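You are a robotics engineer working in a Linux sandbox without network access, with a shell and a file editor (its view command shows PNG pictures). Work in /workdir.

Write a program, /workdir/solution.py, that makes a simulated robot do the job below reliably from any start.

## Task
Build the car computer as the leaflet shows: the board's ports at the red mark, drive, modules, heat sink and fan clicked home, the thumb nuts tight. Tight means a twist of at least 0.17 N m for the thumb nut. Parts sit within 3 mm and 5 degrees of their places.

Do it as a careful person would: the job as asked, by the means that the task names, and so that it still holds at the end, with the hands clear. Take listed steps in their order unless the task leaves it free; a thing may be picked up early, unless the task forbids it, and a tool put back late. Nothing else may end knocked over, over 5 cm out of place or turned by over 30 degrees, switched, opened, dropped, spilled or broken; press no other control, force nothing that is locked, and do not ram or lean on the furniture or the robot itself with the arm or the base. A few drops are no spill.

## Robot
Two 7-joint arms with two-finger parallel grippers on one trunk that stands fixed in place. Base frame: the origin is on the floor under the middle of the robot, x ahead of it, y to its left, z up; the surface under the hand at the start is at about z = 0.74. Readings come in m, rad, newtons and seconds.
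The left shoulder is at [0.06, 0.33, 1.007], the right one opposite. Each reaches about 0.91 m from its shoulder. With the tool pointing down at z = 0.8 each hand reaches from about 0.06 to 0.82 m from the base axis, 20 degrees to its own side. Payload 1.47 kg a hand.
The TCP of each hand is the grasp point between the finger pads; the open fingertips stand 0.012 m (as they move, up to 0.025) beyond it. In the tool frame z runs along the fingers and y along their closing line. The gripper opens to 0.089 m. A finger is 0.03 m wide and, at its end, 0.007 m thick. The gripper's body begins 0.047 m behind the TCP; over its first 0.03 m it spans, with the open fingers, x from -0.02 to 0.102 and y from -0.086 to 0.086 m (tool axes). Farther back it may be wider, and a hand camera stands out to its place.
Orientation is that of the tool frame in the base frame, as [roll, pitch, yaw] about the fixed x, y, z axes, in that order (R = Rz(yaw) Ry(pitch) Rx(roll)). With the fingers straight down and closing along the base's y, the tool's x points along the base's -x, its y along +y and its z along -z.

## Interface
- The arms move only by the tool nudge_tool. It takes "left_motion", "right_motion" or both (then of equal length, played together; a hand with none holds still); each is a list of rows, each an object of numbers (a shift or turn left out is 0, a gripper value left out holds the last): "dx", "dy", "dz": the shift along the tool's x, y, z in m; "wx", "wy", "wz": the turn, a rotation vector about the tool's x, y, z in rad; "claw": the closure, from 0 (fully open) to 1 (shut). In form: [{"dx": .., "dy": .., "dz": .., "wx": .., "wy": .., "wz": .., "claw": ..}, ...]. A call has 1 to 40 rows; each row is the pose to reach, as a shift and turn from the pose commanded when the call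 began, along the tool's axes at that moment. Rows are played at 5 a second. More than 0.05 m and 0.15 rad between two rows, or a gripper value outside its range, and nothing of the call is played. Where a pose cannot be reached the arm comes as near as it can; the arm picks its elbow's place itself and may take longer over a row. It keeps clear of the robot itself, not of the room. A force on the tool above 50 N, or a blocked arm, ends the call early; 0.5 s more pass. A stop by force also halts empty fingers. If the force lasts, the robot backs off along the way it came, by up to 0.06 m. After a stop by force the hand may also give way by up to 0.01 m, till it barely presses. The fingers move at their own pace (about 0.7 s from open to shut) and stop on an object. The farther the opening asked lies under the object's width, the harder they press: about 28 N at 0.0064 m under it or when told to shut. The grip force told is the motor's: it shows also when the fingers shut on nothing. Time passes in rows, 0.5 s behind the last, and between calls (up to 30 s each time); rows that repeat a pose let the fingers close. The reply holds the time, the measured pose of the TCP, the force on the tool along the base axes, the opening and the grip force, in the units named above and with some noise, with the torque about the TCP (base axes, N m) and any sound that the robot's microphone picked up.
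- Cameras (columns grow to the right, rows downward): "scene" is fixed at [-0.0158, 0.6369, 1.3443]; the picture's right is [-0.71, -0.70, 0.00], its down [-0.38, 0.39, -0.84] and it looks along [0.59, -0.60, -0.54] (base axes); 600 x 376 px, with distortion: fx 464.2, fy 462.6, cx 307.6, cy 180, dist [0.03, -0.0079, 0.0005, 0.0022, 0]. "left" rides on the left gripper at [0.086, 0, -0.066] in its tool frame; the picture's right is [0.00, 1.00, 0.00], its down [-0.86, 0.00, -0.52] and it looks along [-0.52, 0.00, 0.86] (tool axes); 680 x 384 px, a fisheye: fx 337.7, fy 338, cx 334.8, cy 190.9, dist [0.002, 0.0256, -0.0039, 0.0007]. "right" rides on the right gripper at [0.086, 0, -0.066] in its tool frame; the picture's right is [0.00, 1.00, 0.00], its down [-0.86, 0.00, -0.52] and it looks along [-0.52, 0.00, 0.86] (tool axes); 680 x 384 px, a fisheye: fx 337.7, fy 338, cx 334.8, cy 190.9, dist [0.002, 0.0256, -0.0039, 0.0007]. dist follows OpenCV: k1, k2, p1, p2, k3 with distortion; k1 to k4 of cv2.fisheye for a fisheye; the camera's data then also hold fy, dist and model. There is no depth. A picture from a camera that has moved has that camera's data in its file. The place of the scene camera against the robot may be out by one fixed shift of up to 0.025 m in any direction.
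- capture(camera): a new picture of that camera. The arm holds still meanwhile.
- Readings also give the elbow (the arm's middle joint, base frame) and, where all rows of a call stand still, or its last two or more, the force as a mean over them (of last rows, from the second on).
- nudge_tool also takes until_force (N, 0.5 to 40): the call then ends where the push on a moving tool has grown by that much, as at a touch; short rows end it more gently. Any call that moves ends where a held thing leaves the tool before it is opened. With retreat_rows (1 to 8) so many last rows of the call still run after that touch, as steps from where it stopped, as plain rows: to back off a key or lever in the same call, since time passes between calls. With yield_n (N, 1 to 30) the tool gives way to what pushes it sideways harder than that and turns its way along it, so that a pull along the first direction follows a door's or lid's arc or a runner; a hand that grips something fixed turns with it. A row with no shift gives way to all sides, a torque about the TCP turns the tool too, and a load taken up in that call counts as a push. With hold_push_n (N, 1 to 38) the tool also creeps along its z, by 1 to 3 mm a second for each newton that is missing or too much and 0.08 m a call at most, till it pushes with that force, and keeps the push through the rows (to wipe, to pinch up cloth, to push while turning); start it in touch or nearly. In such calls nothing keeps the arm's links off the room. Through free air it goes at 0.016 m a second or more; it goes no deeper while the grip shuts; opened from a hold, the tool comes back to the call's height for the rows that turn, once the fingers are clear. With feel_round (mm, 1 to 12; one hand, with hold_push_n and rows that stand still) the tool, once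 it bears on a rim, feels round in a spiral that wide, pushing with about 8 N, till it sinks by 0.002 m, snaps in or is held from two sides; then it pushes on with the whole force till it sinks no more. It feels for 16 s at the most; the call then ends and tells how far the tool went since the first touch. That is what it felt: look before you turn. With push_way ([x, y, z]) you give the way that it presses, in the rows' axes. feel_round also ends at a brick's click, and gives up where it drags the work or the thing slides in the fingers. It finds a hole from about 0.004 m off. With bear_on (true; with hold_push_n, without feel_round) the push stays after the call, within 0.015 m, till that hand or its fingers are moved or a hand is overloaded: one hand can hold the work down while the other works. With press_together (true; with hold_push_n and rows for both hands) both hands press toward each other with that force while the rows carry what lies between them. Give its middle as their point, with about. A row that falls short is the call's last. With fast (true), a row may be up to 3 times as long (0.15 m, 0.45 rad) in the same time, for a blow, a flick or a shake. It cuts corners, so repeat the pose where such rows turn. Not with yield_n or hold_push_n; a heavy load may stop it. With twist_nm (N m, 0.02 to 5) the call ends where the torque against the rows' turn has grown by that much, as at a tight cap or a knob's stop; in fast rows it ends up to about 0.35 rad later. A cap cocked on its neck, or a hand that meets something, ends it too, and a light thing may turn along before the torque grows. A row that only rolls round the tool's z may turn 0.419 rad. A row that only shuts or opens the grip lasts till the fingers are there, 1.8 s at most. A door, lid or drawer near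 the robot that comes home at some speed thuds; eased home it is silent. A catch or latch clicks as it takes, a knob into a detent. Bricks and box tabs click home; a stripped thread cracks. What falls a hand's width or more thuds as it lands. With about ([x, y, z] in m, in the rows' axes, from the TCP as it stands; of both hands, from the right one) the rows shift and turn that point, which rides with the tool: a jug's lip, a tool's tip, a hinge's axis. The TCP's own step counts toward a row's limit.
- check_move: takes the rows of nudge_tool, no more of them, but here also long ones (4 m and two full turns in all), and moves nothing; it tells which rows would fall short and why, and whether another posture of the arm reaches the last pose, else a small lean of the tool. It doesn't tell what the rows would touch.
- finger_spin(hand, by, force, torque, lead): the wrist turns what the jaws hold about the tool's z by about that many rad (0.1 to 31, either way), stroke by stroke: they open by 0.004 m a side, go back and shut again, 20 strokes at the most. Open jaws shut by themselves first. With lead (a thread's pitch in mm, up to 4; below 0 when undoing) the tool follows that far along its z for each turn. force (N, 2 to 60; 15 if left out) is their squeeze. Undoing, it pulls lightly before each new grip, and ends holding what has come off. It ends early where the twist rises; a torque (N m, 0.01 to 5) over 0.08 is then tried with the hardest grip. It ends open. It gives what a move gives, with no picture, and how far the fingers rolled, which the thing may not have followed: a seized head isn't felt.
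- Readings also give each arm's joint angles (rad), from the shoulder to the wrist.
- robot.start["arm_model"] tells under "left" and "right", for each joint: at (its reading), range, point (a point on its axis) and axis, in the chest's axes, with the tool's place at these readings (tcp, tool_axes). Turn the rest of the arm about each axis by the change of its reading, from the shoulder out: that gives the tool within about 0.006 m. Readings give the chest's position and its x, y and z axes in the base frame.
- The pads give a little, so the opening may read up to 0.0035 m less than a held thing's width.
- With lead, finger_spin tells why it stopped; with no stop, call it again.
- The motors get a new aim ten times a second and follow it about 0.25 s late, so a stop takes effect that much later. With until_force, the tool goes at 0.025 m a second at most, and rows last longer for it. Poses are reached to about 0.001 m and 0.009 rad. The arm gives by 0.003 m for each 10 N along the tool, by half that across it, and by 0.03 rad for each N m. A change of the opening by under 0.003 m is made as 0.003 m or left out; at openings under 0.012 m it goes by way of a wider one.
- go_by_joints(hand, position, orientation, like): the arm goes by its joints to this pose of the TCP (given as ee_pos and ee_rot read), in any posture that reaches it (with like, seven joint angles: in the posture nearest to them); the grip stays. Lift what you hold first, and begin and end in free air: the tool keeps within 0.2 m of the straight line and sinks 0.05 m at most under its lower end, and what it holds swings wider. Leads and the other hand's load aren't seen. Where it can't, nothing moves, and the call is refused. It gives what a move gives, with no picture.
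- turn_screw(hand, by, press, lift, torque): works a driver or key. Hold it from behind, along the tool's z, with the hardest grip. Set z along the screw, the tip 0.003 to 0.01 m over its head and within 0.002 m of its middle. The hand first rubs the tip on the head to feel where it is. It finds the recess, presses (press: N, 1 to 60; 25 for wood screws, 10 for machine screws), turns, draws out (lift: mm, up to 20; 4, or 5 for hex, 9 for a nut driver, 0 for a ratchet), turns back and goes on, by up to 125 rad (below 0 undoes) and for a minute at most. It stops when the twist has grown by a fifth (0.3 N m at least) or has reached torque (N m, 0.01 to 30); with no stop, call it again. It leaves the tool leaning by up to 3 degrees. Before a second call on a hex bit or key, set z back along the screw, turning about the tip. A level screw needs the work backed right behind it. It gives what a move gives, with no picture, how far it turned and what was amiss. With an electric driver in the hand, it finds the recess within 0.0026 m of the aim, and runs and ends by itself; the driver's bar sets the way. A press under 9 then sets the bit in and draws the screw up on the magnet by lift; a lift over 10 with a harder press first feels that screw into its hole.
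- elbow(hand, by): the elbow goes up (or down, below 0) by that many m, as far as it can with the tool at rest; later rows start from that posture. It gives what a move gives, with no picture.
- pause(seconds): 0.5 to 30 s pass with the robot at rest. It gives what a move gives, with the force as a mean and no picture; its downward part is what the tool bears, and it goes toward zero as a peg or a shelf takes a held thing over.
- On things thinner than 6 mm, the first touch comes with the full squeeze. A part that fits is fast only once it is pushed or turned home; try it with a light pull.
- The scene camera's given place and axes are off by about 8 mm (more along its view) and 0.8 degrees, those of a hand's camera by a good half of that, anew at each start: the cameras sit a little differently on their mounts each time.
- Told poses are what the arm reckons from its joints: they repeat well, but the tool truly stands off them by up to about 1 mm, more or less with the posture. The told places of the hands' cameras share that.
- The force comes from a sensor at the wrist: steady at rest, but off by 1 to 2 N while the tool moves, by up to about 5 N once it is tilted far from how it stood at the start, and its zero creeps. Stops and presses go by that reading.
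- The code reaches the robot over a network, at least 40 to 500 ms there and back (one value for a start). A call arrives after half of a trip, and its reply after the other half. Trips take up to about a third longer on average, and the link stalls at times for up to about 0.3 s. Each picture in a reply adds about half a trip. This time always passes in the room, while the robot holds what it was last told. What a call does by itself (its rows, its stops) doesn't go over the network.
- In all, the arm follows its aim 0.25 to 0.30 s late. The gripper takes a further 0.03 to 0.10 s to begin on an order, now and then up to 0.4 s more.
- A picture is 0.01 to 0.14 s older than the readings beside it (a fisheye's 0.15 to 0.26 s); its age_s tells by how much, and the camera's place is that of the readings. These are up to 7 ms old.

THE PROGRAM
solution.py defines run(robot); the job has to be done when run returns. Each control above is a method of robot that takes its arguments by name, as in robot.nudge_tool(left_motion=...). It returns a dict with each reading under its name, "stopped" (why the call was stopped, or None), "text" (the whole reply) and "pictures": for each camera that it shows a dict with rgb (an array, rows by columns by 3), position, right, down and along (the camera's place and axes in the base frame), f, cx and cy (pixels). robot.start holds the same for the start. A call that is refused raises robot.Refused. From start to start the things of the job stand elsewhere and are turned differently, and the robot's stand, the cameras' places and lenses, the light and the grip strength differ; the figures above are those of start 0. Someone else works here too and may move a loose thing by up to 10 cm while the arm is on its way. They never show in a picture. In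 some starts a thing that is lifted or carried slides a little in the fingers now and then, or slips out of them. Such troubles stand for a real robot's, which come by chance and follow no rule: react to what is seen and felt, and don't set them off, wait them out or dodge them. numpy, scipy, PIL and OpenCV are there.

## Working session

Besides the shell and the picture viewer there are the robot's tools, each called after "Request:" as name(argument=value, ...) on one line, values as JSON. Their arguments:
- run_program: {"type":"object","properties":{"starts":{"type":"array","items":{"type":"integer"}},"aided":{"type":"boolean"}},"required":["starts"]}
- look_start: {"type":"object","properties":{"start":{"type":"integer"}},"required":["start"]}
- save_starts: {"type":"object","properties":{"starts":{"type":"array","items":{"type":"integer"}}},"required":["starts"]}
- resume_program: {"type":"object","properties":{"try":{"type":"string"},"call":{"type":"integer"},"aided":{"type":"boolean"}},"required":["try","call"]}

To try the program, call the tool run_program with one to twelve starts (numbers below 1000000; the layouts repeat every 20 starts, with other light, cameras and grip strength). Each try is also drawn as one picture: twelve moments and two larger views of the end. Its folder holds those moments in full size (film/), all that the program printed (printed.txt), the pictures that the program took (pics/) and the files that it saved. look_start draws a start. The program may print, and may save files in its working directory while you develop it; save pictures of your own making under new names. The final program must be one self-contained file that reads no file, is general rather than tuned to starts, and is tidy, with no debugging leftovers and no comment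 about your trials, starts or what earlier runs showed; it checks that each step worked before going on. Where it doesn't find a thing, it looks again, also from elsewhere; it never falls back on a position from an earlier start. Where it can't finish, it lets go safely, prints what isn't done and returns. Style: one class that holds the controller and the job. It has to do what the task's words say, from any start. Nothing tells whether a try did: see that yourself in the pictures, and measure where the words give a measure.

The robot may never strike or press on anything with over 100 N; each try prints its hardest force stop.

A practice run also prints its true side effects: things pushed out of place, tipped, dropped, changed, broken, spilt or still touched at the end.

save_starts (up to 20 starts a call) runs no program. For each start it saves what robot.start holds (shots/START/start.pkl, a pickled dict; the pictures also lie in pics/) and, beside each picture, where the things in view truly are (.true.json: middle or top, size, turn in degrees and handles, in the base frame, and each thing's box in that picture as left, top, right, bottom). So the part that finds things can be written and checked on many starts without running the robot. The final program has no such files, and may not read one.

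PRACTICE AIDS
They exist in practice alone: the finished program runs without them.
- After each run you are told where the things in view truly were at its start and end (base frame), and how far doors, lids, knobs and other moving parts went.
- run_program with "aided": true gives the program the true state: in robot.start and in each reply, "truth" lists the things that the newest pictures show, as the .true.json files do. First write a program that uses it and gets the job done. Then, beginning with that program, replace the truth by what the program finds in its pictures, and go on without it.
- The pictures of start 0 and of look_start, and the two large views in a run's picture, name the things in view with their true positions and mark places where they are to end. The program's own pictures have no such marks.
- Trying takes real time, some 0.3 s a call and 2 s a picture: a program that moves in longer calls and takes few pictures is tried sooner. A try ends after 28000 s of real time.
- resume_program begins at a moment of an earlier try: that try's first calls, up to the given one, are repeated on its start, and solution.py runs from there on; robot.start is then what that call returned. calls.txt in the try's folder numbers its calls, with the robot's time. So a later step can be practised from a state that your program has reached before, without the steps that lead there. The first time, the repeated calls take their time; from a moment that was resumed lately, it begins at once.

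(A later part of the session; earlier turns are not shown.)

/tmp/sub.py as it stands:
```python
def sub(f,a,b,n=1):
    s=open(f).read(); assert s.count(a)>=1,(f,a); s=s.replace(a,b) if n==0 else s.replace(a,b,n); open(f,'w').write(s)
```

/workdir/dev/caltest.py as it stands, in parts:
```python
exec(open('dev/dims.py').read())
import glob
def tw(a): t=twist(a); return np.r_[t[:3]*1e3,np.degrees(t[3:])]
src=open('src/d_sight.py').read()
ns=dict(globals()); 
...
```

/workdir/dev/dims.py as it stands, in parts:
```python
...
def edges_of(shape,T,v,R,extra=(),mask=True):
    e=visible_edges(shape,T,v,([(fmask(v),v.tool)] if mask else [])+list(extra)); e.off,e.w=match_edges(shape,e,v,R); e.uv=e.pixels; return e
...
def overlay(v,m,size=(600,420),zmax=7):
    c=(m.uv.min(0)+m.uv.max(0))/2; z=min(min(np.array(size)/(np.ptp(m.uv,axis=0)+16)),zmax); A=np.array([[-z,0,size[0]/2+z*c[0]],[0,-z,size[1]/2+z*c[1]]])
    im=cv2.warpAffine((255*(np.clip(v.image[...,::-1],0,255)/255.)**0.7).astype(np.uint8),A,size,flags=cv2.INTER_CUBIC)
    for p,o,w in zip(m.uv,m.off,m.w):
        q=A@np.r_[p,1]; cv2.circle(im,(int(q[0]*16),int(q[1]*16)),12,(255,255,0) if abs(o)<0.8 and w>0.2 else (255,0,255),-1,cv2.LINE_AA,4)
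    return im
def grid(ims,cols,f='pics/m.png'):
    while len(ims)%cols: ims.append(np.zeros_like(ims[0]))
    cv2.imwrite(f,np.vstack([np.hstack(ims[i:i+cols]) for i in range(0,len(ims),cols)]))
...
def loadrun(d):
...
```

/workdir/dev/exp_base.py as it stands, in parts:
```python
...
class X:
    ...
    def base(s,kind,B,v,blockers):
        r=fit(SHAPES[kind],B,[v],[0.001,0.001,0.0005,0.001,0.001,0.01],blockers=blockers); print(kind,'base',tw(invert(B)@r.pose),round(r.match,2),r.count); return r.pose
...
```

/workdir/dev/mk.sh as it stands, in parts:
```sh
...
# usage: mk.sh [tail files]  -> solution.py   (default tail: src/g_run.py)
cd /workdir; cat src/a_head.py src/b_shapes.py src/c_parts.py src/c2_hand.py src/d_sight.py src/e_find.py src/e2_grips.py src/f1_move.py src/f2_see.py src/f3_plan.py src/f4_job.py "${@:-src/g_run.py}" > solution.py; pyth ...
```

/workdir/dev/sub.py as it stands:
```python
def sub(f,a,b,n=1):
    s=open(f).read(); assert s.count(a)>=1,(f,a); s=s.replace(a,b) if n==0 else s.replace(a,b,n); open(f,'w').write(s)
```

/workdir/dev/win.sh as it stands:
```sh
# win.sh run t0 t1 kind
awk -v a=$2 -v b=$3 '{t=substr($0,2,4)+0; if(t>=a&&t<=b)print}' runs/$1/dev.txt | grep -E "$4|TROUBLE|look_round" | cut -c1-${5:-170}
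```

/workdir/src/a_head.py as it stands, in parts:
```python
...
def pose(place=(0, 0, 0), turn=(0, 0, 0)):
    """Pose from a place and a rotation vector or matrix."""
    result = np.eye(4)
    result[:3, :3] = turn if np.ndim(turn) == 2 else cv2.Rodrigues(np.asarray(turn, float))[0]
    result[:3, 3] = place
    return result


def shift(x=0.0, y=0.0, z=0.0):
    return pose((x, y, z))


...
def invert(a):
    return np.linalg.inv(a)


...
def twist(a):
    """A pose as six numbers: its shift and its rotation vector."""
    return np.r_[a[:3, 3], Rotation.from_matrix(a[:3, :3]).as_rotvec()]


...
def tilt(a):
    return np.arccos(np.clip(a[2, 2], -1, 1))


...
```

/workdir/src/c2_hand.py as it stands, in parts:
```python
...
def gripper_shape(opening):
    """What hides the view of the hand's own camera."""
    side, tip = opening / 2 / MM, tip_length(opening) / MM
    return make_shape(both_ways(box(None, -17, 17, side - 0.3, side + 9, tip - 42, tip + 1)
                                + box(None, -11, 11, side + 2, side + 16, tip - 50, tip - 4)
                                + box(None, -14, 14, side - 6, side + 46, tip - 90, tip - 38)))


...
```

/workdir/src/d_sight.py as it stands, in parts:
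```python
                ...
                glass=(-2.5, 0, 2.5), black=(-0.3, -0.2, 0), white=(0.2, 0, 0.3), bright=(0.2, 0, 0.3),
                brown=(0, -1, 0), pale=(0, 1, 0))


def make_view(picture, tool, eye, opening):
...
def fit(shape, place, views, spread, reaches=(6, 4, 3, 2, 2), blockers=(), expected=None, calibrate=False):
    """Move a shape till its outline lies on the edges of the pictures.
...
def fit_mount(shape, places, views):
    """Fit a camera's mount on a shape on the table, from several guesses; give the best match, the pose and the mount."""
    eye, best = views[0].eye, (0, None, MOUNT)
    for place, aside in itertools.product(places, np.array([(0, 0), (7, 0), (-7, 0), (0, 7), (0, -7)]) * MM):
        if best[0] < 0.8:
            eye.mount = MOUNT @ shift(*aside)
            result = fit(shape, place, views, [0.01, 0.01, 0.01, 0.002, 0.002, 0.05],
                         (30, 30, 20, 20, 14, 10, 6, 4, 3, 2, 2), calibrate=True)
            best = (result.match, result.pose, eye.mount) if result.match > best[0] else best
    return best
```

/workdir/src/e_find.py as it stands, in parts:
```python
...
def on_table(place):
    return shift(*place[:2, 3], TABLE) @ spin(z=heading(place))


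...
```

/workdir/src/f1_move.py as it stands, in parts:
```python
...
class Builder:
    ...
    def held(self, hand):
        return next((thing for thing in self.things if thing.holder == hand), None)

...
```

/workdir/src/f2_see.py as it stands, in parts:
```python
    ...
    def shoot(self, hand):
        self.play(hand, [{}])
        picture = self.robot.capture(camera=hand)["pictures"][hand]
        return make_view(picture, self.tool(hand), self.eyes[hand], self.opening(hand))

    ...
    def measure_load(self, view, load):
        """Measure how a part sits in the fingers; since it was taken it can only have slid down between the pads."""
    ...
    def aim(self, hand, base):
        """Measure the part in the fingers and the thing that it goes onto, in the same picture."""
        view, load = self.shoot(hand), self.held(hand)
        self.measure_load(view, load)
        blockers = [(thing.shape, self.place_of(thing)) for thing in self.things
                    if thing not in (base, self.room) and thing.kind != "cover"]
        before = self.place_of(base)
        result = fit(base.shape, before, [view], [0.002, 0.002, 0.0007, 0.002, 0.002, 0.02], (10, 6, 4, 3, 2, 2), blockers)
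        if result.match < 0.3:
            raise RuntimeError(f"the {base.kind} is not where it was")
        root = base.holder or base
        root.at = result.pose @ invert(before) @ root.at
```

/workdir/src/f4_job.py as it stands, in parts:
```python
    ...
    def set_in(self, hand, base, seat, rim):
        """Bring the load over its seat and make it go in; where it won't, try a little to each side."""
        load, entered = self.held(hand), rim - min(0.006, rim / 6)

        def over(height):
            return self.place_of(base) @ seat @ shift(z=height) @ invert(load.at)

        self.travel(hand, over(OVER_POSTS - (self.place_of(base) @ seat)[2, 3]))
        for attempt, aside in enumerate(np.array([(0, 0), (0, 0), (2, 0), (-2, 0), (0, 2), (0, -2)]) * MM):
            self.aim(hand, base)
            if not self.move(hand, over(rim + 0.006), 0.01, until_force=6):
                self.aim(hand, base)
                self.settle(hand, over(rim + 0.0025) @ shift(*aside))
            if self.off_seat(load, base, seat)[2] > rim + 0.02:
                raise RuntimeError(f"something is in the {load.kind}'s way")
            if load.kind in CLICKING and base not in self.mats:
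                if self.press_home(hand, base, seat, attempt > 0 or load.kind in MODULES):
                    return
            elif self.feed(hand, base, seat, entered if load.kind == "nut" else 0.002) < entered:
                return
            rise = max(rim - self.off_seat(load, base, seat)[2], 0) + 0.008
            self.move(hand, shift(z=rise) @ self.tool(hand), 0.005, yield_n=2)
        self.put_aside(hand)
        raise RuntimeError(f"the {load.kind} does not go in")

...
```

```bash
cd /workdir; grep -n "TROUBLE" runs/023_start93/dev.txt | cut -c1-150; t=$(grep TROUBLE runs/023_start93/dev.txt | grep -i nut | head -1 | cut -c2-5); bash dev/win.sh 023_start93 $((t-60)) $((t+520)) "." 190 | head -90
```

```text
31:[ 190] TROUBLE  the board has slipped out of the fingers
92:[ 488] TROUBLE  the fan has been moved
209:[1317] TROUBLE  stopped (right hand): the held thing left the tool; the commanded pose is now the measured one
224:[1440] TROUBLE  the fingers have missed the nut
240:[1542] TROUBLE  the nut has not stayed on its post
[1381] put [368.7 -34.5 740. ] t0
[1388]   load 0.08/0.34/49 SLID [-1.2  0.   6.3 -0.  -0.1 -0. ] <[ 0 -1 -9] t0/116>
[1393] inspect nut v 111
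[1411]   find nut 0.84(0.94)[359 -44 749]<[0 0 2] t180/180> | rest []
[1411] take nut right c6.2 w25 d3 slant 22/67 open 39/39 v113
[1440]   last 0.84/57 [-0.5 -0.2  0.6 -0.  -0.1 -0. ] <[0 0 2] t180/180> w 38.4
[1440] TROUBLE  the fingers have missed the nut
[1446] look_round [357.6 -30.4 774.3] v 114
[1460]   chassis [505.2  42.  739.1] -168.2 <[2 2] y-0 t1/0>
[1460] ===== nut try 2 call 775
[1460] inspect nut v 117
[1482]   find nut 0.85(0.95)[ 427 -241  756]<[0 0 1] t0/0> | rest [0.14]
[1482] take nut right c0.4 w25 d11 slant 0/1 open 39/39 v119
[1501]   last 0.90/54 [ 0.4 -0.   0.1  0.  -0.1  0. ] <[0 0 1] t0/0> w 24.8
[1510]   load 0.78/0.78/44  [-0.4 -0.  -0.4 -0.   0.1  0. ] <[-1  1  1] t1/0>
[1510]   base v120 0.72/192 [-0.5  0.2  2.5  0.3] <[2 2] y0 t1/0>
[1512]   load 0.68/0.71/45  [ 0. -0.  0. -0.  0.  0.] <[0 0 1] t1/1>
[1512]   base v121 0.75/170 [-0.5  0.3  0.8  0. ] <[3 2] y0 t1/0>
[1517]     down [-0.4 -0.1  8.6] F [-0.5 -0.1 -0.5] M [-3 -4  1]
[1520]     push 3.0 r0.0 [-1.  -0.1  8.6] F [ 0.3 -0.2  2.3] M [-2 -3  1]
[1540]     ! 817 finger_spin fingers rolled: 3.142 | strokes: 2 | stopped: the grip shut on nothing
[1542]   confirm v122 0.13/51 [ 0.  -0.2  1.5  0.3 -0.1 -0. ] <[-107  -21    5] t1/0> seat <[-107  -22    4] t1/0>
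[1542] TROUBLE  the nut has not stayed on its post
[1543] look_round [443.4  76.2 899.1] v 123
[1563]   find nut 0.63(0.70)[388 153 749]<[-3  1 -4] t44/149> | rest [0.45, 0.37]
[1563]   GONE ['nut']
[1563]   chassis [504.7  41.  740.5] -168.3 <[1 1] y-0 t1/0>
[1563] ===== nut try 3 call 833
[1563] inspect nut v 126
[1591]   find nut 0.85(0.95)[360 -46 749]<[0 1 2] t180/180> | rest []
[1591] take nut right c6.3 w25 d3 slant 22/67 open 39/39 v128
[1623]   last 0.84/57 [-0.5 -0.   0.5 -0.  -0.1 -0. ] <[0 1 2] t180/180> w 24.0
[1624] put [368.7 -84.  752.5] t90
[1634]   load 0.63/0.71/47 SLID [-0.5  0.1  0.6 -0.  -0.   0. ] <[-1  1 -1] t90/90>
[1640] inspect nut v 130
[1656]   find nut 0.73(0.81)[372 -90 753]<[0 1 1] t90/90> | rest []
[1656] take nut right c4.8 w25 d5 slant 22/67 open 39/39 v132
[1686]   last 0.90/54 [-0.2 -0.2 -0.1 -0.1  0.  -0. ] <[0 1 1] t90/90> w 24.0
[1688] put [ 518.7 -159.   748. ] t0
[1698]   load 0.67/0.67/41  [-0.3 -0.1 -0.1 -0.   0.2 -0. ] <[-1  0  0] t0/0>
[1704] inspect nut v 134
[1722]   find nut 0.77(0.86)[ 519 -159  756]<[0 0 1] t0/0> | rest []
[1722] take nut right c0.4 w25 d11 slant 0/1 open 39/39 v136
[1740]   last 0.88/54 [ 0.2 -0.1 -0.3  0.   0.   0. ] <[0 0 1] t0/0> w 24.8
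[1748]   load 0.74/0.72/44  [-0.1 -0.1 -0.1 -0.  -0.1 -0. ] <[-1  0  0] t1/1>
[1748]   base v137 0.86/158 [ 0.6 -0.1 -0.8  0.1] <[1 1] y-0 t1/0>
[1750]   load 0.79/0.78/44  [-0. -0. -0.  0. -0.  0.] <[ 0 -1  0] t1/1>
[1750]   base v138 0.85/161 [-0.   0.4  0.1 -0. ] <[1 1] y-0 t1/0>
[1756]     down [ 1.2 -0.3  6.2] F [-0.2  0.2 -3.1] M [ 1 -7  2]
[1758]     push 3.0 r0.0 [ 0.9 -0.1  8.2] F [ 0.2  0.2 -1.3] M [-6  2  2]
[1820]     ! 950 finger_spin fingers rolled: 18.85 | strokes: 7
[1879]     ! 951 finger_spin fingers rolled: 15.359 | strokes: 6
[1922]     ! 952 finger_spin fingers rolled: 6.754 | strokes: 5 | stopped: the twist at the wrist rose to the torque asked for
[1925]   confirm v139 0.83/54 [ 0.8 -0.4  0.7  0.4  1.1 -0. ] <[0 0 1] t1/0> seat <[1 1 0] t1/0>
[1925] ===== nut try 0 call 955
[1925] inspect nut v 140
[1943]   find nut 0.72(0.81)[391 152 754]<[0 0 1] t149/149> | rest []
[1943] take nut left c2.9 w25 d6 slant 53/11 open 39/39 v142
```

```bash
cd /workdir; grep -n "def fit_level" -A8 src/e_find.py; grep -n "def on_table" -A5 src/*.py; python3 - <<'E'
import pickle,glob,numpy as np
from types import SimpleNamespace
for d in sorted(glob.glob('runs/023*')):
    L=pickle.load(open(d+'/log.pkl','rb'))['views']; out=[]; last=None
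    for v,w in zip(L,L[1:]):
        if v['tag'].startswith('aim') and not w['tag'].startswith('aim'):
            P=w['things'][1][1]; out.append('%s%+.1f/%.1f'%(v['tag'][4:6],(P[2,3]-0.74)*1e3,np.degrees(np.arccos(min(P[2,2],1)))))
    print(d[-2:],' '.join(out))
E
```

```text
210:def fit_level(kind, place, views, blockers, reaches):
211-    """Fit a thing that can only slide and turn on the level."""
212-    axes = place[2, :3] ** 2
213-    spread = np.r_[0.0006 * axes + 0.01 * (1 - axes), 0.2 * axes + 0.004 * (1 - axes)]
214-    return fit(SHAPES[kind], place, views, spread, reaches, blockers)
215-
216-
217-def measure(kind, place, views, blockers, reaches=(6, 4, 3, 2, 2)):
218-    """Fit a loose thing; it is taken to be at rest on a level, unless the pictures say otherwise."""
src/e_find.py:198:def on_table(place):
src/e_find.py-199-    return shift(*place[:2, 3], TABLE) @ spin(z=heading(place))
src/e_find.py-200-
src/e_find.py-201-
src/e_find.py-202-def is_borne(kind, place, ground):
src/e_find.py-203-    """Whether a thing in this pose stands on something, and not in it."""
81 dr-0.1/0.2 bo-0.5/0.2 po+1.0/0.1 me+0.9/0.1 si+1.1/0.0 fa+1.0/0.0 sp+0.2/0.2 sp-0.6/0.1 sp-0.3/0.1 sp-0.5/0.1 co-0.1/0.0 nu+0.1/0.0 nu-0.6/0.1 nu-0.1/0.1 nu-0.7/0.2
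83 dr-0.1/0.1 bo+0.1/0.1 po+0.8/0.2 me+0.7/0.1 si+0.9/0.1 fa+1.1/0.1 sp-0.6/0.1 sp-0.0/0.0 sp-0.5/0.1 sp-0.1/0.1 co-0.2/0.1 nu-0.5/0.1 nu-0.3/0.2 nu-0.3/0.1 nu-0.3/0.1
84 dr-0.0/0.0 dr+0.1/0.1 dr+0.1/0.1 bo+0.0/0.1 po+0.8/0.1 me+0.7/0.1 si+0.9/0.0 fa+1.2/0.1 sp-0.1/0.2 sp-0.1/0.2 sp-0.4/0.1 sp-0.4/0.3 co-0.4/0.2 nu-0.3/0.2 nu-0.3/0.1 nu-0.5/0.1 nu-0.5/0.1
86 dr-0.1/0.1 bo-0.0/0.6 po+1.0/0.4 me+0.8/0.2 si+0.6/0.2 fa+0.7/0.2 sp+0.1/0.2 sp-0.3/0.0 sp+0.3/0.0 sp-0.2/0.1 co-0.3/0.1 nu-0.3/0.0 nu-0.3/0.1 nu-0.3/0.1 nu-0.4/0.1
88 dr+0.9/0.2 bo+0.7/0.1 po+1.5/0.1 me+1.7/0.2 si+2.1/0.1 si+2.3/0.2 fa+2.1/0.2 fa+2.2/0.2 fa+2.1/0.2 sp+1.2/0.3 sp+1.2/0.3 sp-0.3/0.2 sp-0.5/0.2 co-0.2/0.1 nu+1.4/0.2 nu+1.0/0.2 nu-0.3/0.2
90 dr+0.1/0.2 bo-0.1/0.1 po+1.0/0.1 me+0.9/0.2 si+1.4/0.2 fa+3.9/0.6 sp+0.1/0.3 sp-0.4/0.1 sp-0.2/0.1 sp-0.7/0.1 co-0.1/0.1 nu-0.1/0.2 nu-0.4/0.2 nu-0.1/0.2 nu-0.8/0.2
93 dr-0.2/0.2 bo-0.4/0.1 po+1.2/0.2 me+1.0/0.2 si+1.1/0.1 fa+0.8/0.1 sp-0.2/0.1 sp-0.4/0.1 sp-0.3/0.2 sp-0.6/0.2 co-0.3/0.1 nu-0.0/0.2 nu-0.5/0.1 nu+2.4/0.7 nu-0.3/0.5 nu-0.4/0.3
94 dr+0.1/0.1 bo-0.3/0.0 po+0.6/0.2 me+0.8/0.1 si+1.0/0.1 fa+0.8/0.2 sp-0.3/0.1 sp-0.0/0.1 sp-0.1/0.2 sp+0.2/0.2 co-0.2/0.2 nu-0.2/0.1 nu-0.1/0.1 nu-0.1/0.1 nu-0.4/0.0
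95 dr+0.0/0.2 bo-0.9/0.3 po+1.0/0.0 me+0.8/0.1 si+0.9/0.1 fa+1.2/0.2 sp-0.3/0.2 sp-0.6/0.2 sp-0.4/0.0 sp-0.6/0.1 co-0.4/0.0 nu+0.1/0.1 nu-0.1/0.2 nu-0.4/0.2 nu-0.5/0.2
96 dr+0.0/0.2 bo+0.2/0.1 po+1.0/0.1 me+1.0/0.0 si+1.1/0.1 fa+0.9/0.1 sp+0.2/0.1 sp-0.9/0.2 sp-0.4/0.1 sp-0.6/0.1 co-0.5/0.1 nu-0.0/0.1 nu-0.1/0.1 nu-0.5/0.1 nu-0.6/0.1
97 dr-0.2/0.2 bo-0.1/0.2 po+1.0/0.1 me+0.6/0.1 si+0.8/0.1 fa+0.7/0.1 sp+0.1/0.1 sp-0.5/0.1 sp+0.1/0.0 sp-0.2/0.0 co-0.2/0.1 nu-0.3/0.1 nu-0.3/0.1 nu-0.3/0.1 nu-0.4/0.0
99 dr+0.0/0.2 bo+0.1/0.1 po+0.6/0.1 me+0.6/0.0 si+0.9/0.1 fa+1.0/0.2 sp-0.2/0.0 sp+0.0/0.1 sp-0.5/0.1 sp-0.6/0.1 co-0.2/0.1 nu-0.2/0.0 nu+0.1/0.1 nu-0.6/0.0 nu-0.5/0.2
```

```bash
cd /workdir; cat > /tmp/c.py <<'E'
exec(open('dev/dims.py').read())
def tw(a): t=twist(a); return np.r_[t[:3]*1e3,np.degrees(t[3:])]
ims=[]
for d,idx,kind in (('runs/023_start93',(120,121),'chassis'),):
  V,eyes=loadrun(d)
  for i in idx:
    v=V[i]; T=v.meta['things']; 
    P=[p for k,p,h in T if k==kind][0]
    bl=[(SHAPES[k],p) for k,p,h in T if k not in (kind,'room','cover')]
    print(i,P[:3,3]*1e3,np.degrees(tilt(P)),[(t['centre'],t['yaw']) for t in v.meta['truth'] if 'chassis' in t['name']])
    for name,Q in (('as is',P),('level',on_table(P))):
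      for a in ((0,0),(2,0),(-2,0),(0,2),(0,-2)):
        r=fit(SHAPES[kind],Q@shift(*np.array(a)*MM),[v],[0.002,0.002,0.0007,0.002,0.002,0.02],(10,6,4,3,2,2),bl,expected=Q)
        print('  ',name,a,'%.2f'%r.match,r.count,r.pose[:3,3]*1e3,np.degrees(tilt(r.pose)).round(2),r.doubt[:3]*1e3)
        if a==(0,0) and i==idx[0]: ims.append(overlay(v,edges_of(SHAPES[kind],r.pose,v,2,bl+[(gripper_shape(v.opening),v.tool)],False),(760,560)))
grid(ims,2)
E
python3 /tmp/c.py; bash dev/win.sh 023_start90 560 900 "." 150 | head -70
```

```text
120 [505.15  42.01 739.09] 0.6544984520549207 [([0.504, 0.04, 0.784], -168.0)]
   as is (0, 0) 0.73 188 [505.7   41.91 741.64] 0.68 [0.1  0.08 0.18]
   as is (2, 0) 0.80 184 [503.91  41.04 739.52] 0.55 [0.09 0.07 0.15]
   as is (-2, 0) 0.73 188 [505.7   41.91 741.63] 0.68 [0.1  0.08 0.18]
   as is (0, 2) 0.80 185 [503.91  41.04 739.53] 0.55 [0.09 0.07 0.15]
   as is (0, -2) 0.79 185 [503.91  41.04 739.52] 0.55 [0.1  0.07 0.15]
   level (0, 0) 0.65 187 [505.51  41.93 741.6 ] 0.12 [0.11 0.09 0.19]
   level (2, 0) 0.81 184 [503.65  41.05 739.64] 0.04 [0.1  0.07 0.15]
   level (-2, 0) 0.65 187 [505.51  41.93 741.6 ] 0.12 [0.11 0.09 0.19]
   level (0, 2) 0.64 187 [505.51  41.94 741.59] 0.12 [0.11 0.09 0.19]
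   level (0, -2) 0.63 188 [505.51  41.93 741.62] 0.11 [0.11 0.08 0.19]
121 [505.69  41.92 741.63] 0.6816216025806984 [([0.504, 0.04, 0.784], -168.0)]
   as is (0, 0) 0.75 170 [506.25  41.76 742.44] 0.7 [0.11 0.08 0.19]
   as is (2, 0) 0.87 149 [504.11  40.86 739.99] 0.56 [0.1  0.07 0.17]
   as is (-2, 0) 0.74 172 [506.25  41.76 742.45] 0.7 [0.11 0.08 0.19]
   as is (0, 2) 0.74 172 [506.25  41.76 742.45] 0.7 [0.11 0.08 0.19]
   as is (0, -2) 0.75 170 [506.25  41.76 742.44] 0.7 [0.11 0.08 0.19]
   level (0, 0) 0.66 157 [506.1   41.75 742.25] 0.14 [0.11 0.08 0.21]
   level (2, 0) 0.87 149 [503.89  40.86 739.93] 0.05 [0.1  0.07 0.17]
   level (-2, 0) 0.68 157 [506.1   41.75 742.28] 0.14 [0.11 0.08 0.21]
   level (0, 2) 0.67 156 [506.1   41.74 742.31] 0.14 [0.11 0.08 0.22]
   level (0, -2) 0.68 154 [506.11  41.71 742.44] 0.13 [0.11 0.08 0.23]
[ 568]   load 0.65/0.66/161  [-0.1  0.1 -0.4 -0.   0.   0. ] <[0 1 1] y-0 t0/1>
[ 568]   base v58 0.66/523 [-0.1  1.4  0.1 -0. ] <[0 1 1] y-0 t0/0>
[ 572]   load 0.61/0.47/161  [ 0.  -0.   0.   0.1  0.1 -0.1] <[-1  1  1] y-0 t0/0>
[ 572]   base v59 0.67/350 [-0.  -0.   0.5 -0.1] <[0 1 2] y-0 t0/0>
[ 577]     down [ 0.4 -0.5  1. ] F [-0.1  0.3  1.9] M [ 2  6 -1]
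[ 580]     ! 350 nudge_tool heard: snap
[ 580]     push 30.0 r0.0 [ 0.2 -0.7 -2.5] F [ 0.8  0.3 26.4] M [-2 10 -3]
[ 582]     push 1.0 r0.0 [-1.5  1.3 -2.5] F [ 1.3 -0.2  1. ] M [-1  4 -2]
[ 585] ===== fan try 0 call 353
[ 585] inspect fan v 60
[ 600]   find fan 0.59(0.65)[474 264 754]<[0 1 0] y1 t0/0> | rest [0.2, 0.14]
[ 600] take fan left c5.8 w40 d4 slant 22/23 open 54/54 v62
[ 619]   last 0.89/76 [-0.4  1.7 -0.1 -0.1  0.  -0.2] <[0 0 1] y1 t0/0> w 40.0
[ 627]   load 0.64/0.63/86  [-0.5  0.   0.  -0.   0.9 -0.1] <[0 0 0] y1 t1/0>
[ 627]   base v63 0.77/364 [ 1.3 -1.3 -0.   0.1] <[1 1 2] y-0 t0/0>
[ 631]   load 0.37/0.31/80  [ 0.2  0.1 -0.1 -0.  -0.   0. ] <[0 0 1] y1 t0/1>
[ 631]   base v64 0.52/251 [-1.2 -0.8  1.3 -0.1] <[2 2 3] y-0 t0/0>
[ 637]     down [0.4 0.6 2.1] F [0.4 0.2 1.1] M [ 0  3 -1]
[ 640]     push 30.0 r0.0 [-1.2 -1.5  1.2] F [-1.   0.7 29.3] M [-4 -4  2]
[ 642]     push 1.0 r0.0 [-0.6  2.3 -0.7] F [ 0.9 -0.3  1.4] M [-3  1 -2]
[ 644]   load 0.46/0.26/86  [ 0.8 -0.1  0.6  0.  -1.2  0.1] <[ 0  1 -1] y-0 t2/1>
[ 644]   base v65 0.56/256 [-0.5 -0.7  0.4 -0.2] <[2 2 3] y-0 t0/0>
[ 646]   load 0.36/0.29/86  [-0.9  0.  -0.9  0.  -1.1 -0. ] <[0 0 1] y0 t2/1>
[ 646]   base v66 0.53/247 [-0.8 -0.3  0.9  0. ] <[3 3 4] y-0 t0/0>
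[ 653]     down [ 0.2 -1.   0.8] F [0.2 0.  1.5] M [ 3  1 -3]
[ 670]     ! 409 nudge_tool the left tool went since the first touch: [0.0001, 0.0006, -0.001]
[ 670]     feel [ 0.6 -1.3 -0.3] F [-0.4  1.5  9.3] M [-7 -8 -4]
[ 672]     push 30.0 r0.0 [ 0.8 -1.6 -0.6] F [-1.   0.2 30.1] M [-4 -5  0]
[ 675]     push 1.0 r0.0 [3.8 2.4 0.7] F [ 0.6 -0.1  0.1] M [ 2  4 -3]
[ 677]   load 0.40/0.26/86  [ 0.4 -0.   0.2 -0.   1.1 -0.1] <[0 0 0] y0 t1/1>
[ 677]   base v67 0.65/253 [-0.2  0.1 -0.2  0. ] <[2 3 4] y-0 t0/0>
[ 679]   load 0.34/0.25/86  [-0.2  0.  -0.2 -0.  -0.   0.1] <[-1  0  0] y-0 t1/1>
[ 679]   base v68 0.57/243 [-0.1  0.1  0.  -0.2] <[2 3 4] y-1 t0/0>
[ 685]     down [-0.  -3.  -0.3] F [0.7 0.  0.8] M [-1  2 -2]
[ 703]     ! 424 nudge_tool the left tool went since the first touch: [-0.0015, 0.0001, -0.0002]
[ 703]     feel [ 0.1 -1.9 -0.6] F [ 1.5 -2.7  7.7] M [-12   1   4]
[ 705]     push 30.0 r0.0 [-0.  -1.9 -0.7] F [-0.6 -0.9 30.3] M [-10   6   2]
[ 708]     push 1.0 r0.0 [ 5.4  1.5 -0.3] F [ 0.5 -0.2  0.4] M [ 2  1 -2]
[ 710]   load 0.35/0.30/86  [ 0.2  0.   0.1  0.1 -0.2  0. ] <[ 0  0 -1] y-0 t2/2>
[ 710]   base v69 0.58/250 [ 0.2  0.2 -0.1 -0. ] <[2 2 4] y-1 t0/0>
[ 712]   load 0.26/0.29/86  [-0.  -0.   0.  -0.   0.3  0. ] <[ 0  0 -1] y-0 t1/1>
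[ 712]   base v70 0.64/248 [ 0.3 -0.2 -0.  -0.1] <[2 3 4] y-1 t0/0>
[ 718]     down [-1.1  1.9 -1.2] F [0.4 0.  0.2] M [ 0  1 -2]
[ 736]     ! 439 nudge_tool the left tool went since the first touch: [-0.0003, -0.0014, 0.0]
[ 736]     feel [-2.9  1.9 -3.2] F [1.7 2.  8. ] M [16  0  9]
[ 738]     push 1.0 r0.0 [-3.3  2.9 -2.7] F [ 0.8 -0.3  0.8] M [ 3  0 -2]
[ 740]   load 0.43/0.32/82  [-0.5  0.  -0.2 -0.1  0.9  0. ] <[-1  1  0] y0 t1/0>
[ 740]   base v71 0.57/255 [-0.3  1.2  0.4  0. ] <[2 2 4] y-1 t1/0>
[ 742]   load 0.37/0.30/82  [ 0.3 -0.   0.1  0.1 -0.9 -0. ] <[ 0  0 -1] y0 t1/1>
[ 742]   base v72 0.60/243 [ 0.1  0.2 -0.2 -0. ] <[2 2 4] y-1 t1/0>
[ 745]     down [-2.3 -0.4 -0.8] F [ 0.7 -0.1  1.4] M [ 1  3 -3]
[ 751]     ! 449 nudge_tool the left tool went since the first touch: [-0.0032, 0.001, -0.0033] | heard: snap | stopped in row 3 (left hand): it sank 
[ 751]     feel [-1.1  2.4 -4.1] F [ 0.7 -0.3  1.9] M [ 0 -7 -4]
[ 754]     push 1.0 r0.0 [-1.   2.4 -4.1] F [ 0.3 -0.1  1. ] M [ 0 -5 -4]
[ 756] ===== spacer try 0 call 452
[ 756] inspect spacer v 73
[ 779]   find spacer 0.83(0.92)[ 479 -125  769]<[0 0 0] t0/0> | rest [0.3, 0.25]
[ 779] take spacer left c1.6 w14 d15 slant 0/1 open 28/22 v75
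[ 802]   last 0.93/66 [ 1.5 -0.2 -1.   0.1 -0.2 -0. ] <[0 1 0] t1/0> w 13.9
[ 810]   load 0.67/0.67/37  [-0.2  0.1 -0.   0.  -0.1  0. ] <[-1  0  0] t1/1>
[ 810]   base v76 0.82/382 [ 1.9  1.2 -3.4  0.5] <[1 0] y-0 t0/0>
[ 812]   load 0.65/0.65/38  [ 0. -0.  0. -0.  0. -0.] <[0 0 0] t0/0>
[ 812]   base v77 0.86/383 [-0.2  0.1 -0.4  0. ] <[1 0] y-0 t0/0>
[ 817]     down [ 0.2 -0.  56.9] F [ 0.2 -0.2  1.6] M [ 1  6 -1]
[ 820]     push 2.5 r0.7 [ 0.4  0.3 53.7] F [0.  0.1 0.9] M [ 2 13 -1]
[ 822]     down [ 0.2  0.3 42.6] F [ 0.4 -0.2  1.7] M [ 1  6 -1]
[ 825]     push 2.5 r0.7 [ 0.5  0.3 40.3] F [-0.3 -0.1  0.8] M [ 8 10 -1]
[ 829]     down [0.3 0.3 0.6] F [ 0.5 -0.1  1.4] M [ 2  6 -1]
[ 832]   confirm v78 0.81/66 [-0.1 -0.   1.4 -0.4 -0.6 -0. ] <[-1  0  1] t1/0> seat <[-1  0  0] t0/0>
[ 832] ===== spacer try 0 call 501
```

View /workdir/pics/m.png

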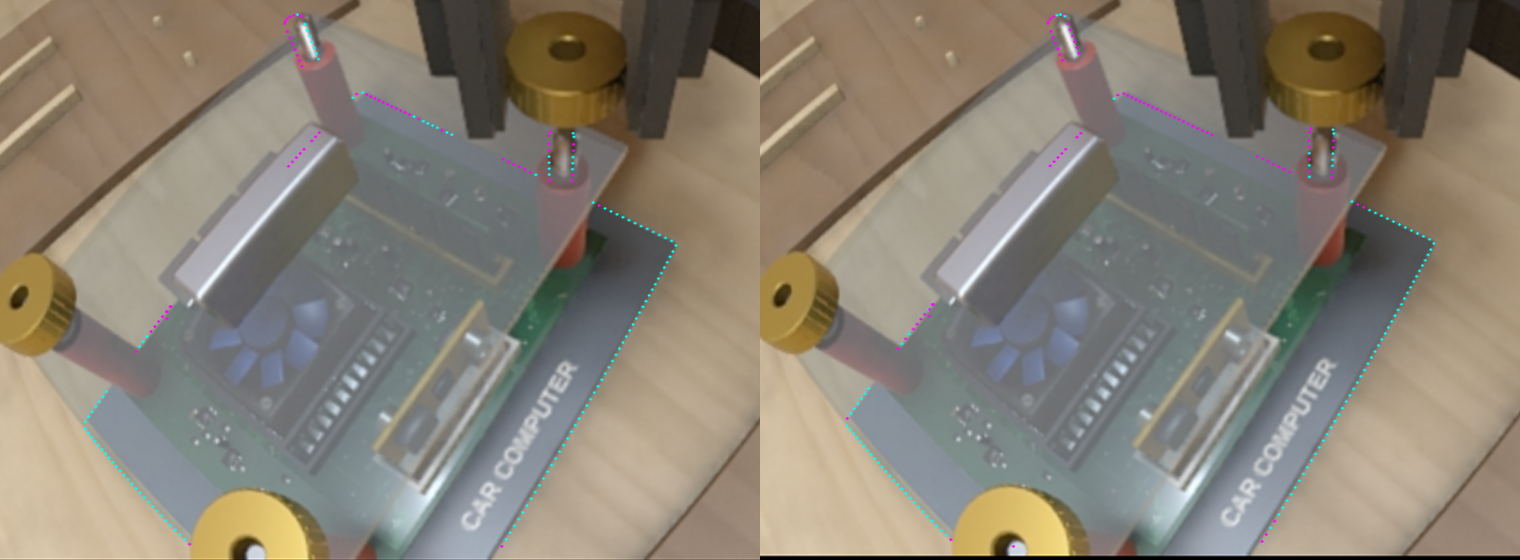

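```bash
cd /workdir; cat > dev/aimtest.py <<'E'
exec(open('dev/dims.py').read())
import glob
rng=np.random.default_rng(1); S={}
SP=[0.002,0.002,0.0007,0.002,0.002,0.02]
for d in sorted(glob.glob('runs/023*'))[int(sys.argv[1])::2]:
    if '88' in d: continue
    V,eyes=loadrun(d)
    for i,v in enumerate(V[:-1]):
        if not v.tag.startswith('aim') or (i%2 and not V[i+1].tag.startswith('aim') and 0): continue
        part=v.tag[4:]; kind='board' if part in ('power','memory','sink','fan') else 'chassis'
        T=V[i+1].meta['things']; C=T[1][1]; P=[p for k,p,h in T if k==kind][0]; rel=invert(C)@P
        load=[(SHAPES[k],p) for k,p,h in v.meta['things'] if h in HANDS]
        bl=[(SHAPES[k],p@np.eye(4)) for k,p,h in T if k not in (kind,'room','cover') and h not in HANDS and not(k==part and np.linalg.norm((p-C)[:2,3])<0.1 and part not in('nut','spacer'))]+load
        sh=SHAPES[kind]; ref=fit(sh,on_table(C)@rel@shift(z=0.001*(kind=='board')),[v],[0.002,0.002,0.00005,0.0005,0.0005,0.02],(4,3,2),bl)
        ref=fit(sh,ref.pose,[v],SP,(2,2),bl)
        Q=on_table(C)@pose(np.r_[rng.normal(size=2)*0.002,0],[0,0,rng.normal()*0.015])@rel
        R={}
        R['old']=fit(sh,Q,[v],SP,(10,6,4,3,2,2),bl)
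        a=fit(sh,Q,[v],[0.002,0.002,0.00003,0.0002,0.0002,0.02],(10,8,6,4),bl); R['two']=fit(sh,a.pose,[v],SP,(4,3,2,2),bl)
        a=fit(sh,Q,[v],[0.003,0.003,0.00003,0.0002,0.0002,0.02],(14,10,8,6,4),bl); R['two14']=fit(sh,a.pose,[v],[0.002,0.002,0.0003,0.002,0.002,0.02],(3,2,2),bl)
        R['both']=max(R['old'],R['two'],key=lambda r:r.match)
        bad=[]
        for n,r in R.items():
            e=np.linalg.norm((r.pose-ref.pose)[:2,3])*1e3; S.setdefault((kind,n),[]).append((e,r.match,(r.pose-on_table(C)@rel)[2,3]*1e3))
            if e>0.7: bad.append('%s %.1f %.2f'%(n,e,r.match))
        if bad: print(d[-2:],i,part,'ref %.2f z%.1f'%(ref.match,(ref.pose-on_table(C)@rel)[2,3]*1e3),bad,flush=True)
    del V
for k,x in sorted(S.items()):
    x=np.array(x); print(k,len(x),'bad',(x[:,0]>0.7).sum(),'match %.3f'%x[:,1].mean(),'z %.2f+-%.2f'%(x[:,2].mean(),x[:,2].std()))
E
(OMP_NUM_THREADS=1 python3 dev/aimtest.py 0 > /tmp/ct0 2>&1 &) ; OMP_NUM_THREADS=1 timeout 560 python3 dev/aimtest.py 1 > /tmp/ct1 2>&1; sleep 45; cat /tmp/ct0 /tmp/ct1 | cut -c1-150
```

```text
81 40 sink ref 0.71 z1.2 ['old 2.2 0.38']
81 79 cover ref 0.91 z-0.1 ['two14 1.0 0.92']
81 91 nut ref 0.88 z-0.6 ['old 1.6 0.84', 'two 1.6 0.84', 'two14 1.6 0.80', 'both 1.6 0.84']
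84 63 board ref 0.80 z0.1 ['two14 0.8 0.72']
84 74 memory ref 0.73 z0.7 ['old 7.4 0.36', 'two 7.4 0.35', 'both 7.4 0.36']
84 83 fan ref 0.66 z1.1 ['old 3.6 0.45', 'two 3.6 0.45', 'two14 3.8 0.44', 'both 3.6 0.45']
84 117 cover ref 0.83 z-0.3 ['old 3.9 0.72', 'two 1.0 0.83', 'two14 1.1 0.83', 'both 1.0 0.83']
93 42 memory ref 0.69 z0.9 ['old 7.4 0.36', 'two 7.4 0.36', 'two14 7.4 0.36', 'both 7.4 0.36']
93 69 spacer ref 0.90 z-0.4 ['old 1.5 0.83', 'two 1.5 0.83', 'two14 1.5 0.83', 'both 1.5 0.83']
93 120 nut ref 0.62 z1.2 ['old 2.3 0.87', 'two 2.3 0.88', 'two14 2.3 0.87', 'both 2.3 0.88']
93 121 nut ref 0.59 z-0.1 ['old 1.2 0.73', 'two 1.2 0.73', 'both 1.2 0.73']
95 20 drive ref 0.69 z-0.0 ['old 2.4 0.46', 'two 1.8 0.45', 'both 2.4 0.46']
95 69 spacer ref 0.87 z-0.5 ['old 1.6 0.83', 'two 1.6 0.83', 'two14 1.5 0.82', 'both 1.6 0.83']
95 106 cover ref 0.89 z-0.2 ['old 0.9 0.91', 'two 0.9 0.91', 'two14 0.9 0.91', 'both 0.9 0.91']
95 118 nut ref 0.79 z-0.1 ['old 1.7 0.76', 'two 1.7 0.76', 'two14 1.5 0.69', 'both 1.7 0.76']
97 24 board ref 0.79 z-0.4 ['old 1.1 0.77', 'two 1.1 0.76', 'two14 1.1 0.76', 'both 1.1 0.77']
97 25 board ref 0.80 z-0.2 ['old 1.0 0.80']
97 56 spacer ref 0.82 z-0.5 ['old 1.6 0.79', 'two 1.6 0.78', 'two14 1.5 0.78', 'both 1.6 0.79']
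97 74 cover ref 0.79 z-0.1 ['old 2.4 0.79', 'two 2.4 0.79', 'two14 2.4 0.79', 'both 2.4 0.79']
97 75 cover ref 0.80 z-0.1 ['old 1.4 0.79', 'two 1.3 0.79', 'two14 1.3 0.79', 'both 1.4 0.79']
97 86 nut ref 0.88 z-0.4 ['old 1.6 0.80', 'two 1.6 0.79', 'two14 1.5 0.79', 'both 1.6 0.80']
97 92 nut ref 0.86 z-0.4 ['old 1.6 0.78', 'two 1.6 0.78', 'two14 0.9 0.73', 'both 1.6 0.78']
('board', 'both') 40 bad 3 match 0.691 z 0.84+-0.22
('board', 'old') 40 bad 4 match 0.682 z 0.75+-0.55
('board', 'two') 40 bad 3 match 0.690 z 0.84+-0.22
('board', 'two14') 40 bad 2 match 0.698 z 0.70+-0.20
('chassis', 'both') 138 bad 15 match 0.812 z -0.22+-0.40
('chassis', 'old') 138 bad 16 match 0.810 z -0.23+-0.41
('chassis', 'two') 138 bad 15 match 0.809 z -0.20+-0.37
('chassis', 'two14') 138 bad 15 match 0.808 z -0.15+-0.20
83 28 board ref 0.84 z-0.0 ['old 0.7 0.86', 'two 0.7 0.86', 'two14 0.7 0.86', 'both 0.7 0.86']
83 71 spacer ref 0.91 z-0.4 ['old 0.9 0.81']
83 83 cover ref 0.81 z-0.0 ['old 2.2 0.81', 'two 2.2 0.81', 'two14 2.2 0.81', 'both 2.2 0.81']
86 50 fan ref 0.54 z0.8 ['old 4.6 0.33', 'two 4.5 0.33', 'both 4.5 0.33']
86 78 cover ref 0.85 z-0.1 ['old 1.8 0.86', 'two 1.8 0.86', 'two14 1.8 0.86', 'both 1.8 0.86']
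90 24 drive ref 0.80 z-0.1 ['old 5.9 0.30', 'two 4.9 0.38', 'two14 4.3 0.40', 'both 4.9 0.38']
90 27 drive ref 0.82 z0.0 ['old 0.9 0.63']
90 64 fan ref 0.63 z1.2 ['old 3.6 0.57', 'two 4.1 0.37', 'two14 4.5 0.38', 'both 3.6 0.57']
90 65 fan ref 0.61 z1.0 ['old 2.0 0.56', 'two 3.3 0.40', 'both 2.0 0.56']
90 66 fan ref 0.44 z1.7 ['old 2.3 0.57', 'two 3.3 0.64', 'two14 3.3 0.63', 'both 3.3 0.64']
90 68 fan ref 0.45 z1.7 ['old 2.0 0.54', 'two14 3.4 0.64', 'both 2.0 0.54']
90 69 fan ref 0.67 z0.8 ['old 3.1 0.55']
90 70 fan ref 0.70 z0.9 ['old 9.6 0.26', 'two 10.1 0.24', 'both 9.6 0.26']
90 71 fan ref 0.63 z1.0 ['old 10.3 0.23', 'two 10.3 0.23', 'both 10.3 0.23']
90 72 fan ref 0.65 z0.9 ['old 3.3 0.60', 'two 4.0 0.43', 'both 3.3 0.60']
90 83 spacer ref 0.86 z-0.3 ['old 1.6 0.78']
90 104 cover ref 0.95 z-0.3 ['old 1.1 0.80', 'two 1.1 0.80', 'two14 1.1 0.80', 'both 1.1 0.80']
90 105 cover ref 0.94 z-0.2 ['old 1.0 0.89', 'two 1.0 0.90', 'two14 1.0 0.90', 'both 1.0 0.90']
90 117 nut ref 0.84 z-0.5 ['old 1.5 0.82', 'two 1.5 0.82', 'two14 1.5 0.81', 'both 1.5 0.82']
94 98 cover ref 0.94 z-0.2 ['old 1.2 0.94', 'two 1.2 0.94', 'two14 1.1 0.90', 'both 1.2 0.94']
94 99 cover ref 0.95 z-0.1 ['old 1.1 0.86', 'two 1.2 0.86', 'two14 1.2 0.87', 'both 1.2 0.86']
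94 138 nut ref 0.74 z-0.2 ['two14 0.9 0.72']
94 139 nut ref 0.74 z-0.4 ['old 1.3 0.76', 'two 1.1 0.68', 'two14 1.1 0.68', 'both 1.3 0.76']
96 54 spacer ref 0.83 z0.2 ['old 1.5 0.66']
96 79 cover ref 0.94 z-0.4 ['old 1.3 0.94', 'two 1.3 0.93', 'two14 1.3 0.93', 'both 1.3 0.94']
96 89 nut ref 0.84 z0.1 ['old 1.5 0.77', 'two 1.5 0.77', 'both 1.5 0.77']
99 31 power ref 0.78 z0.6 ['old 1.7 0.46']
99 74 cover ref 0.95 z-0.2 ['old 1.2 0.89', 'two 1.2 0.89', 'two14 1.2 0.90', 'both 1.2 0.89']
99 75 cover ref 0.95 z-0.1 ['old 1.1 0.90', 'two 1.1 0.89', 'two14 1.1 0.89', 'both 1.1 0.90']
99 116 nut ref 0.72 z-0.8 ['old 0.7 0.67', 'both 0.7 0.67']
('board', 'both') 56 bad 8 match 0.684 z 0.96+-0.75
('board', 'old') 56 bad 10 match 0.673 z 1.07+-0.90
('board', 'two') 56 bad 7 match 0.670 z 0.78+-0.28
('board', 'two14') 56 bad 3 match 0.700 z 0.63+-0.19
('chassis', 'both') 136 bad 15 match 0.825 z -0.22+-0.23
('chassis', 'old') 136 bad 19 match 0.819 z -0.23+-0.24
('chassis', 'two') 136 bad 14 match 0.823 z -0.22+-0.23
('chassis', 'two14') 136 bad 14 match 0.823 z -0.16+-0.18
```

```bash
cd /workdir; python3 - <<'E'
s=open('dev/aimtest.py').read()
s=s.replace("if h in HANDS]","if h in HANDS and k!='cover']")
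a=s.index("        a=fit(sh,Q,[v],[0.002,0.002,0.00003"); b=s.index("        bad=[]")
s=s[:a]+'''        def go(Q0,reaches,exp):
            a=fit(sh,Q0,[v],[0.003,0.003,0.00003,0.0002,0.0002,0.02],reaches,bl,expected=exp); return fit(sh,a.pose,[v],SP,(3,2,2),bl)
        R['two14']=go(Q,(14,10,8,6,4),Q)
        R['multi']=max([R['two14']]+[go(Q@shift(*np.array(x)*MM),(8,6,4),Q) for x in ((2.5,0),(-2.5,0),(0,2.5),(0,-2.5))],key=lambda r:r.match)
        P1=R['two14'].pose; P1=on_table(P1@invert(rel))@rel
        R['around']=max([R['two14']]+[go(P1@shift(*np.array(x)*MM),(6,4),Q) for x in ((2,0),(-2,0),(0,2),(0,-2))],key=lambda r:r.match)
        ref=max([ref]+list(R.values()),key=lambda r:r.match-0.01*(r is not ref))
'''+s[b:]
s=s.replace("if bad: print","if len(bad)>2 or 'multi' in str(bad) or 'around' in str(bad): print")
open('dev/aimtest.py','w').write(s)
E
(OMP_NUM_THREADS=1 python3 dev/aimtest.py 0 > /tmp/ct0 2>&1 &) ; OMP_NUM_THREADS=1 timeout 570 python3 dev/aimtest.py 1 > /tmp/ct1 2>&1; sleep 5; cat /tmp/ct0 /tmp/ct1 | cut -c1-150
```

```text
93 42 memory ref 0.69 z0.9 ['old 7.4 0.36', 'two14 7.4 0.36', 'around 7.4 0.37']
93 121 nut ref 0.88 z-0.1 ['old 2.3 0.73', 'two14 2.4 0.69', 'multi 2.4 0.71']
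97 24 board ref 0.79 z-0.4 ['old 1.1 0.77', 'two14 1.1 0.76', 'around 1.7 0.80']
97 92 nut ref 0.86 z-0.4 ['old 1.6 0.78', 'two14 0.9 0.73', 'multi 1.6 0.78']
('board', 'around') 40 bad 1 match 0.708 z 0.85+-0.21
('board', 'multi') 40 bad 0 match 0.716 z 0.86+-0.21
('board', 'old') 40 bad 4 match 0.682 z 0.75+-0.55
('board', 'two14') 40 bad 2 match 0.699 z 0.85+-0.21
('chassis', 'around') 138 bad 1 match 0.806 z -0.25+-0.33
('chassis', 'multi') 138 bad 2 match 0.803 z -0.22+-0.38
('chassis', 'old') 138 bad 11 match 0.798 z -0.23+-0.41
('chassis', 'two14') 138 bad 12 match 0.796 z -0.20+-0.35
94 138 nut ref 0.76 z-0.4 ['old 1.4 0.74', 'two14 0.8 0.71', 'multi 1.4 0.74']
94 139 nut ref 0.76 z-0.6 ['multi 1.3 0.75', 'around 1.3 0.75']
99 24 board ref 0.76 z-1.3 ['old 0.9 0.73', 'two14 0.9 0.73', 'multi 0.9 0.74']
99 25 board ref 0.82 z-1.3 ['old 0.9 0.80', 'two14 0.9 0.80', 'multi 0.9 0.81']
99 116 nut ref 0.72 z-0.8 ['old 0.7 0.67', 'multi 0.7 0.67']
('board', 'around') 56 bad 0 match 0.709 z 0.79+-0.20
('board', 'multi') 56 bad 0 match 0.708 z 0.79+-0.20
('board', 'old') 56 bad 10 match 0.673 z 1.07+-0.90
('board', 'two14') 56 bad 1 match 0.701 z 0.78+-0.20
('chassis', 'around') 136 bad 1 match 0.820 z -0.25+-0.27
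('chassis', 'multi') 136 bad 5 match 0.819 z -0.23+-0.23
('chassis', 'old') 136 bad 19 match 0.802 z -0.24+-0.24
('chassis', 'two14') 136 bad 7 match 0.810 z -0.22+-0.24
```

```bash
cd /workdir; cat >> src/d_sight.py <<'E'


def fit_near(shape, place, view, blockers):
    """Fit a level thing in one close picture; its height is held at first, and neighbouring edges get their chance."""
    level, free = [0.003, 0.003, 0.00003, 0.0002, 0.0002, 0.02], [0.002, 0.002, 0.0007, 0.002, 0.002, 0.02]
    first = fit(shape, place, [view], level, (14, 10, 8, 6, 4), blockers).pose
    starts = [first] + [fit(shape, first @ shift(*2 * aside), [view], level, (6, 4), blockers, place).pose for aside in CROSS[1:]]
    return max((fit(shape, start, [view], free, (3, 2, 2), blockers) for start in starts), key=lambda result: result.match)
E
python3 - <<'E'
exec(open('dev/sub.py').read())
sub('src/d_sight.py',"itertools.product(places, np.array([(0, 0), (7, 0), (-7, 0), (0, 7), (0, -7)]) * MM)","itertools.product(places, 7 * CROSS)")
sub('src/d_sight.py','''brown=(0, -1, 0), pale=(0, 1, 0))
''','''brown=(0, -1, 0), pale=(0, 1, 0))
CROSS = np.array([(0, 0), (1, 0), (-1, 0), (0, 1), (0, -1)]) * MM
''')
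sub('src/f2_see.py','''        view, load = self.shoot(hand), self.held(hand)
        self.measure_load(view, load)
''','''        view, load, root = self.shoot(hand), self.held(hand), base.holder or base
        self.measure_load(view, load)
        root.at = on_table(root.at)
''')
sub('src/f2_see.py','''fit(base.shape, before, [view], [0.002, 0.002, 0.0007, 0.002, 0.002, 0.02], (10, 6, 4, 3, 2, 2), blockers)''','''fit_near(base.shape, before, view, blockers)''')
sub('src/f2_see.py','''        root = base.holder or base
''','')
sub('src/f4_job.py',"enumerate(np.array([(0, 0), (0, 0), (2, 0), (-2, 0), (0, 2), (0, -2)]) * MM)","enumerate([CROSS[0], *2 * CROSS])")
E
grep -n TROUBLE runs/023_start90/dev.txt;  bash dev/win.sh 023_start90 240 560 "inspect|find|take|last|GONE|===|chassis" 170 | head -50
```

```text
55:[ 272] TROUBLE  the board is not where it was
86:[ 431] TROUBLE  the memory is not where it was
[ 260] ===== board try 0 call 152
[ 260] inspect board v 29
[ 272]   find board 0.62(0.75)[667 403 760]<[0 0 1] y0 t11/11> | rest [0.08]
[ 272] TROUBLE  the board is not where it was
[ 275] look_round [603.9 465.7 900.8] v 31
[ 286]   chassis [476.1  95.7 740.1] -168.1 <[-1  1] y-0 t0/0>
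[ 286] ===== board try 1 call 170
[ 286] inspect board v 34
[ 298]   find board 0.58(0.70)[667 403 760]<[0 0 1] y0 t11/11> | rest []
[ 298] take board left c1.6 w18 d10 slant 11/0 open 32/32 v36
[ 317]   last 0.73/661 [ 0.8 -0.  -0.4  0.1 -0.1 -0.1] <[0 0 1] y0 t11/11> w 18.0
[ 343] ===== power try 0 call 210
[ 343] inspect power v 40
[ 360]   find power 0.49(0.63)[524 273 765]<[0 1 1] y-1 t5/0> | rest [0.19, 0.19]
[ 360] take power left c1.8 w10 d15 slant 10/11 open 24/24 v42
[ 383]   last 0.62/103 [ 0.3  0.2  0.5  1.  -0.1 -0.1] <[0 0 2] y-1 t4/0> w 10.0
[ 415] ===== memory try 0 call 250
[ 415] inspect memory v 45
[ 431]   find memory  | rest [0.28, 0.27]
[ 431]   findTOP memory  | rest [0.33, 0.33]
[ 431] TROUBLE  the memory is not where it was
[ 445] look_round [614.3 292.4 855.1] v 47
[ 456]   find memory 0.35(0.50)[601 278 764]<[0 0 1] y-0 t0/0> | rest [0.25, 0.24]
[ 456]   chassis [476.   95.8 741. ] -168.3 <[-1  1] y-0 t0/0>
[ 456] ===== memory try 1 call 271
[ 456] inspect memory v 50
[ 474]   find memory 0.31(0.50)[601 278 762]<[ 0  0 -1] y1 t0/0> | rest [0.26, 0.25]
[ 474] take memory left c0.0 w4 d15 slant 0/0 open 18/18 v52
[ 493]   last 0.46/120 [-0.8  0.3  0.5 -0.   1.3 -0.5] <[ 0  0 -1] y0 t1/0> w 3.6
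[ 519] ===== sink try 0 call 309
[ 519] inspect sink v 55
[ 535]   find sink 0.61(0.78)[450 341 758]<[0 0 1] y0 t0/0> | rest [0.24, 0.16]
[ 535] take sink left c0.0 w46 d12 slant 0/0 open 60/60 v57
[ 557]   last 0.69/174 [ 0.3  0.6  0.2  0.   0.1 -0.3] <[0 0 1] y-0 t0/0> w 46.0
```

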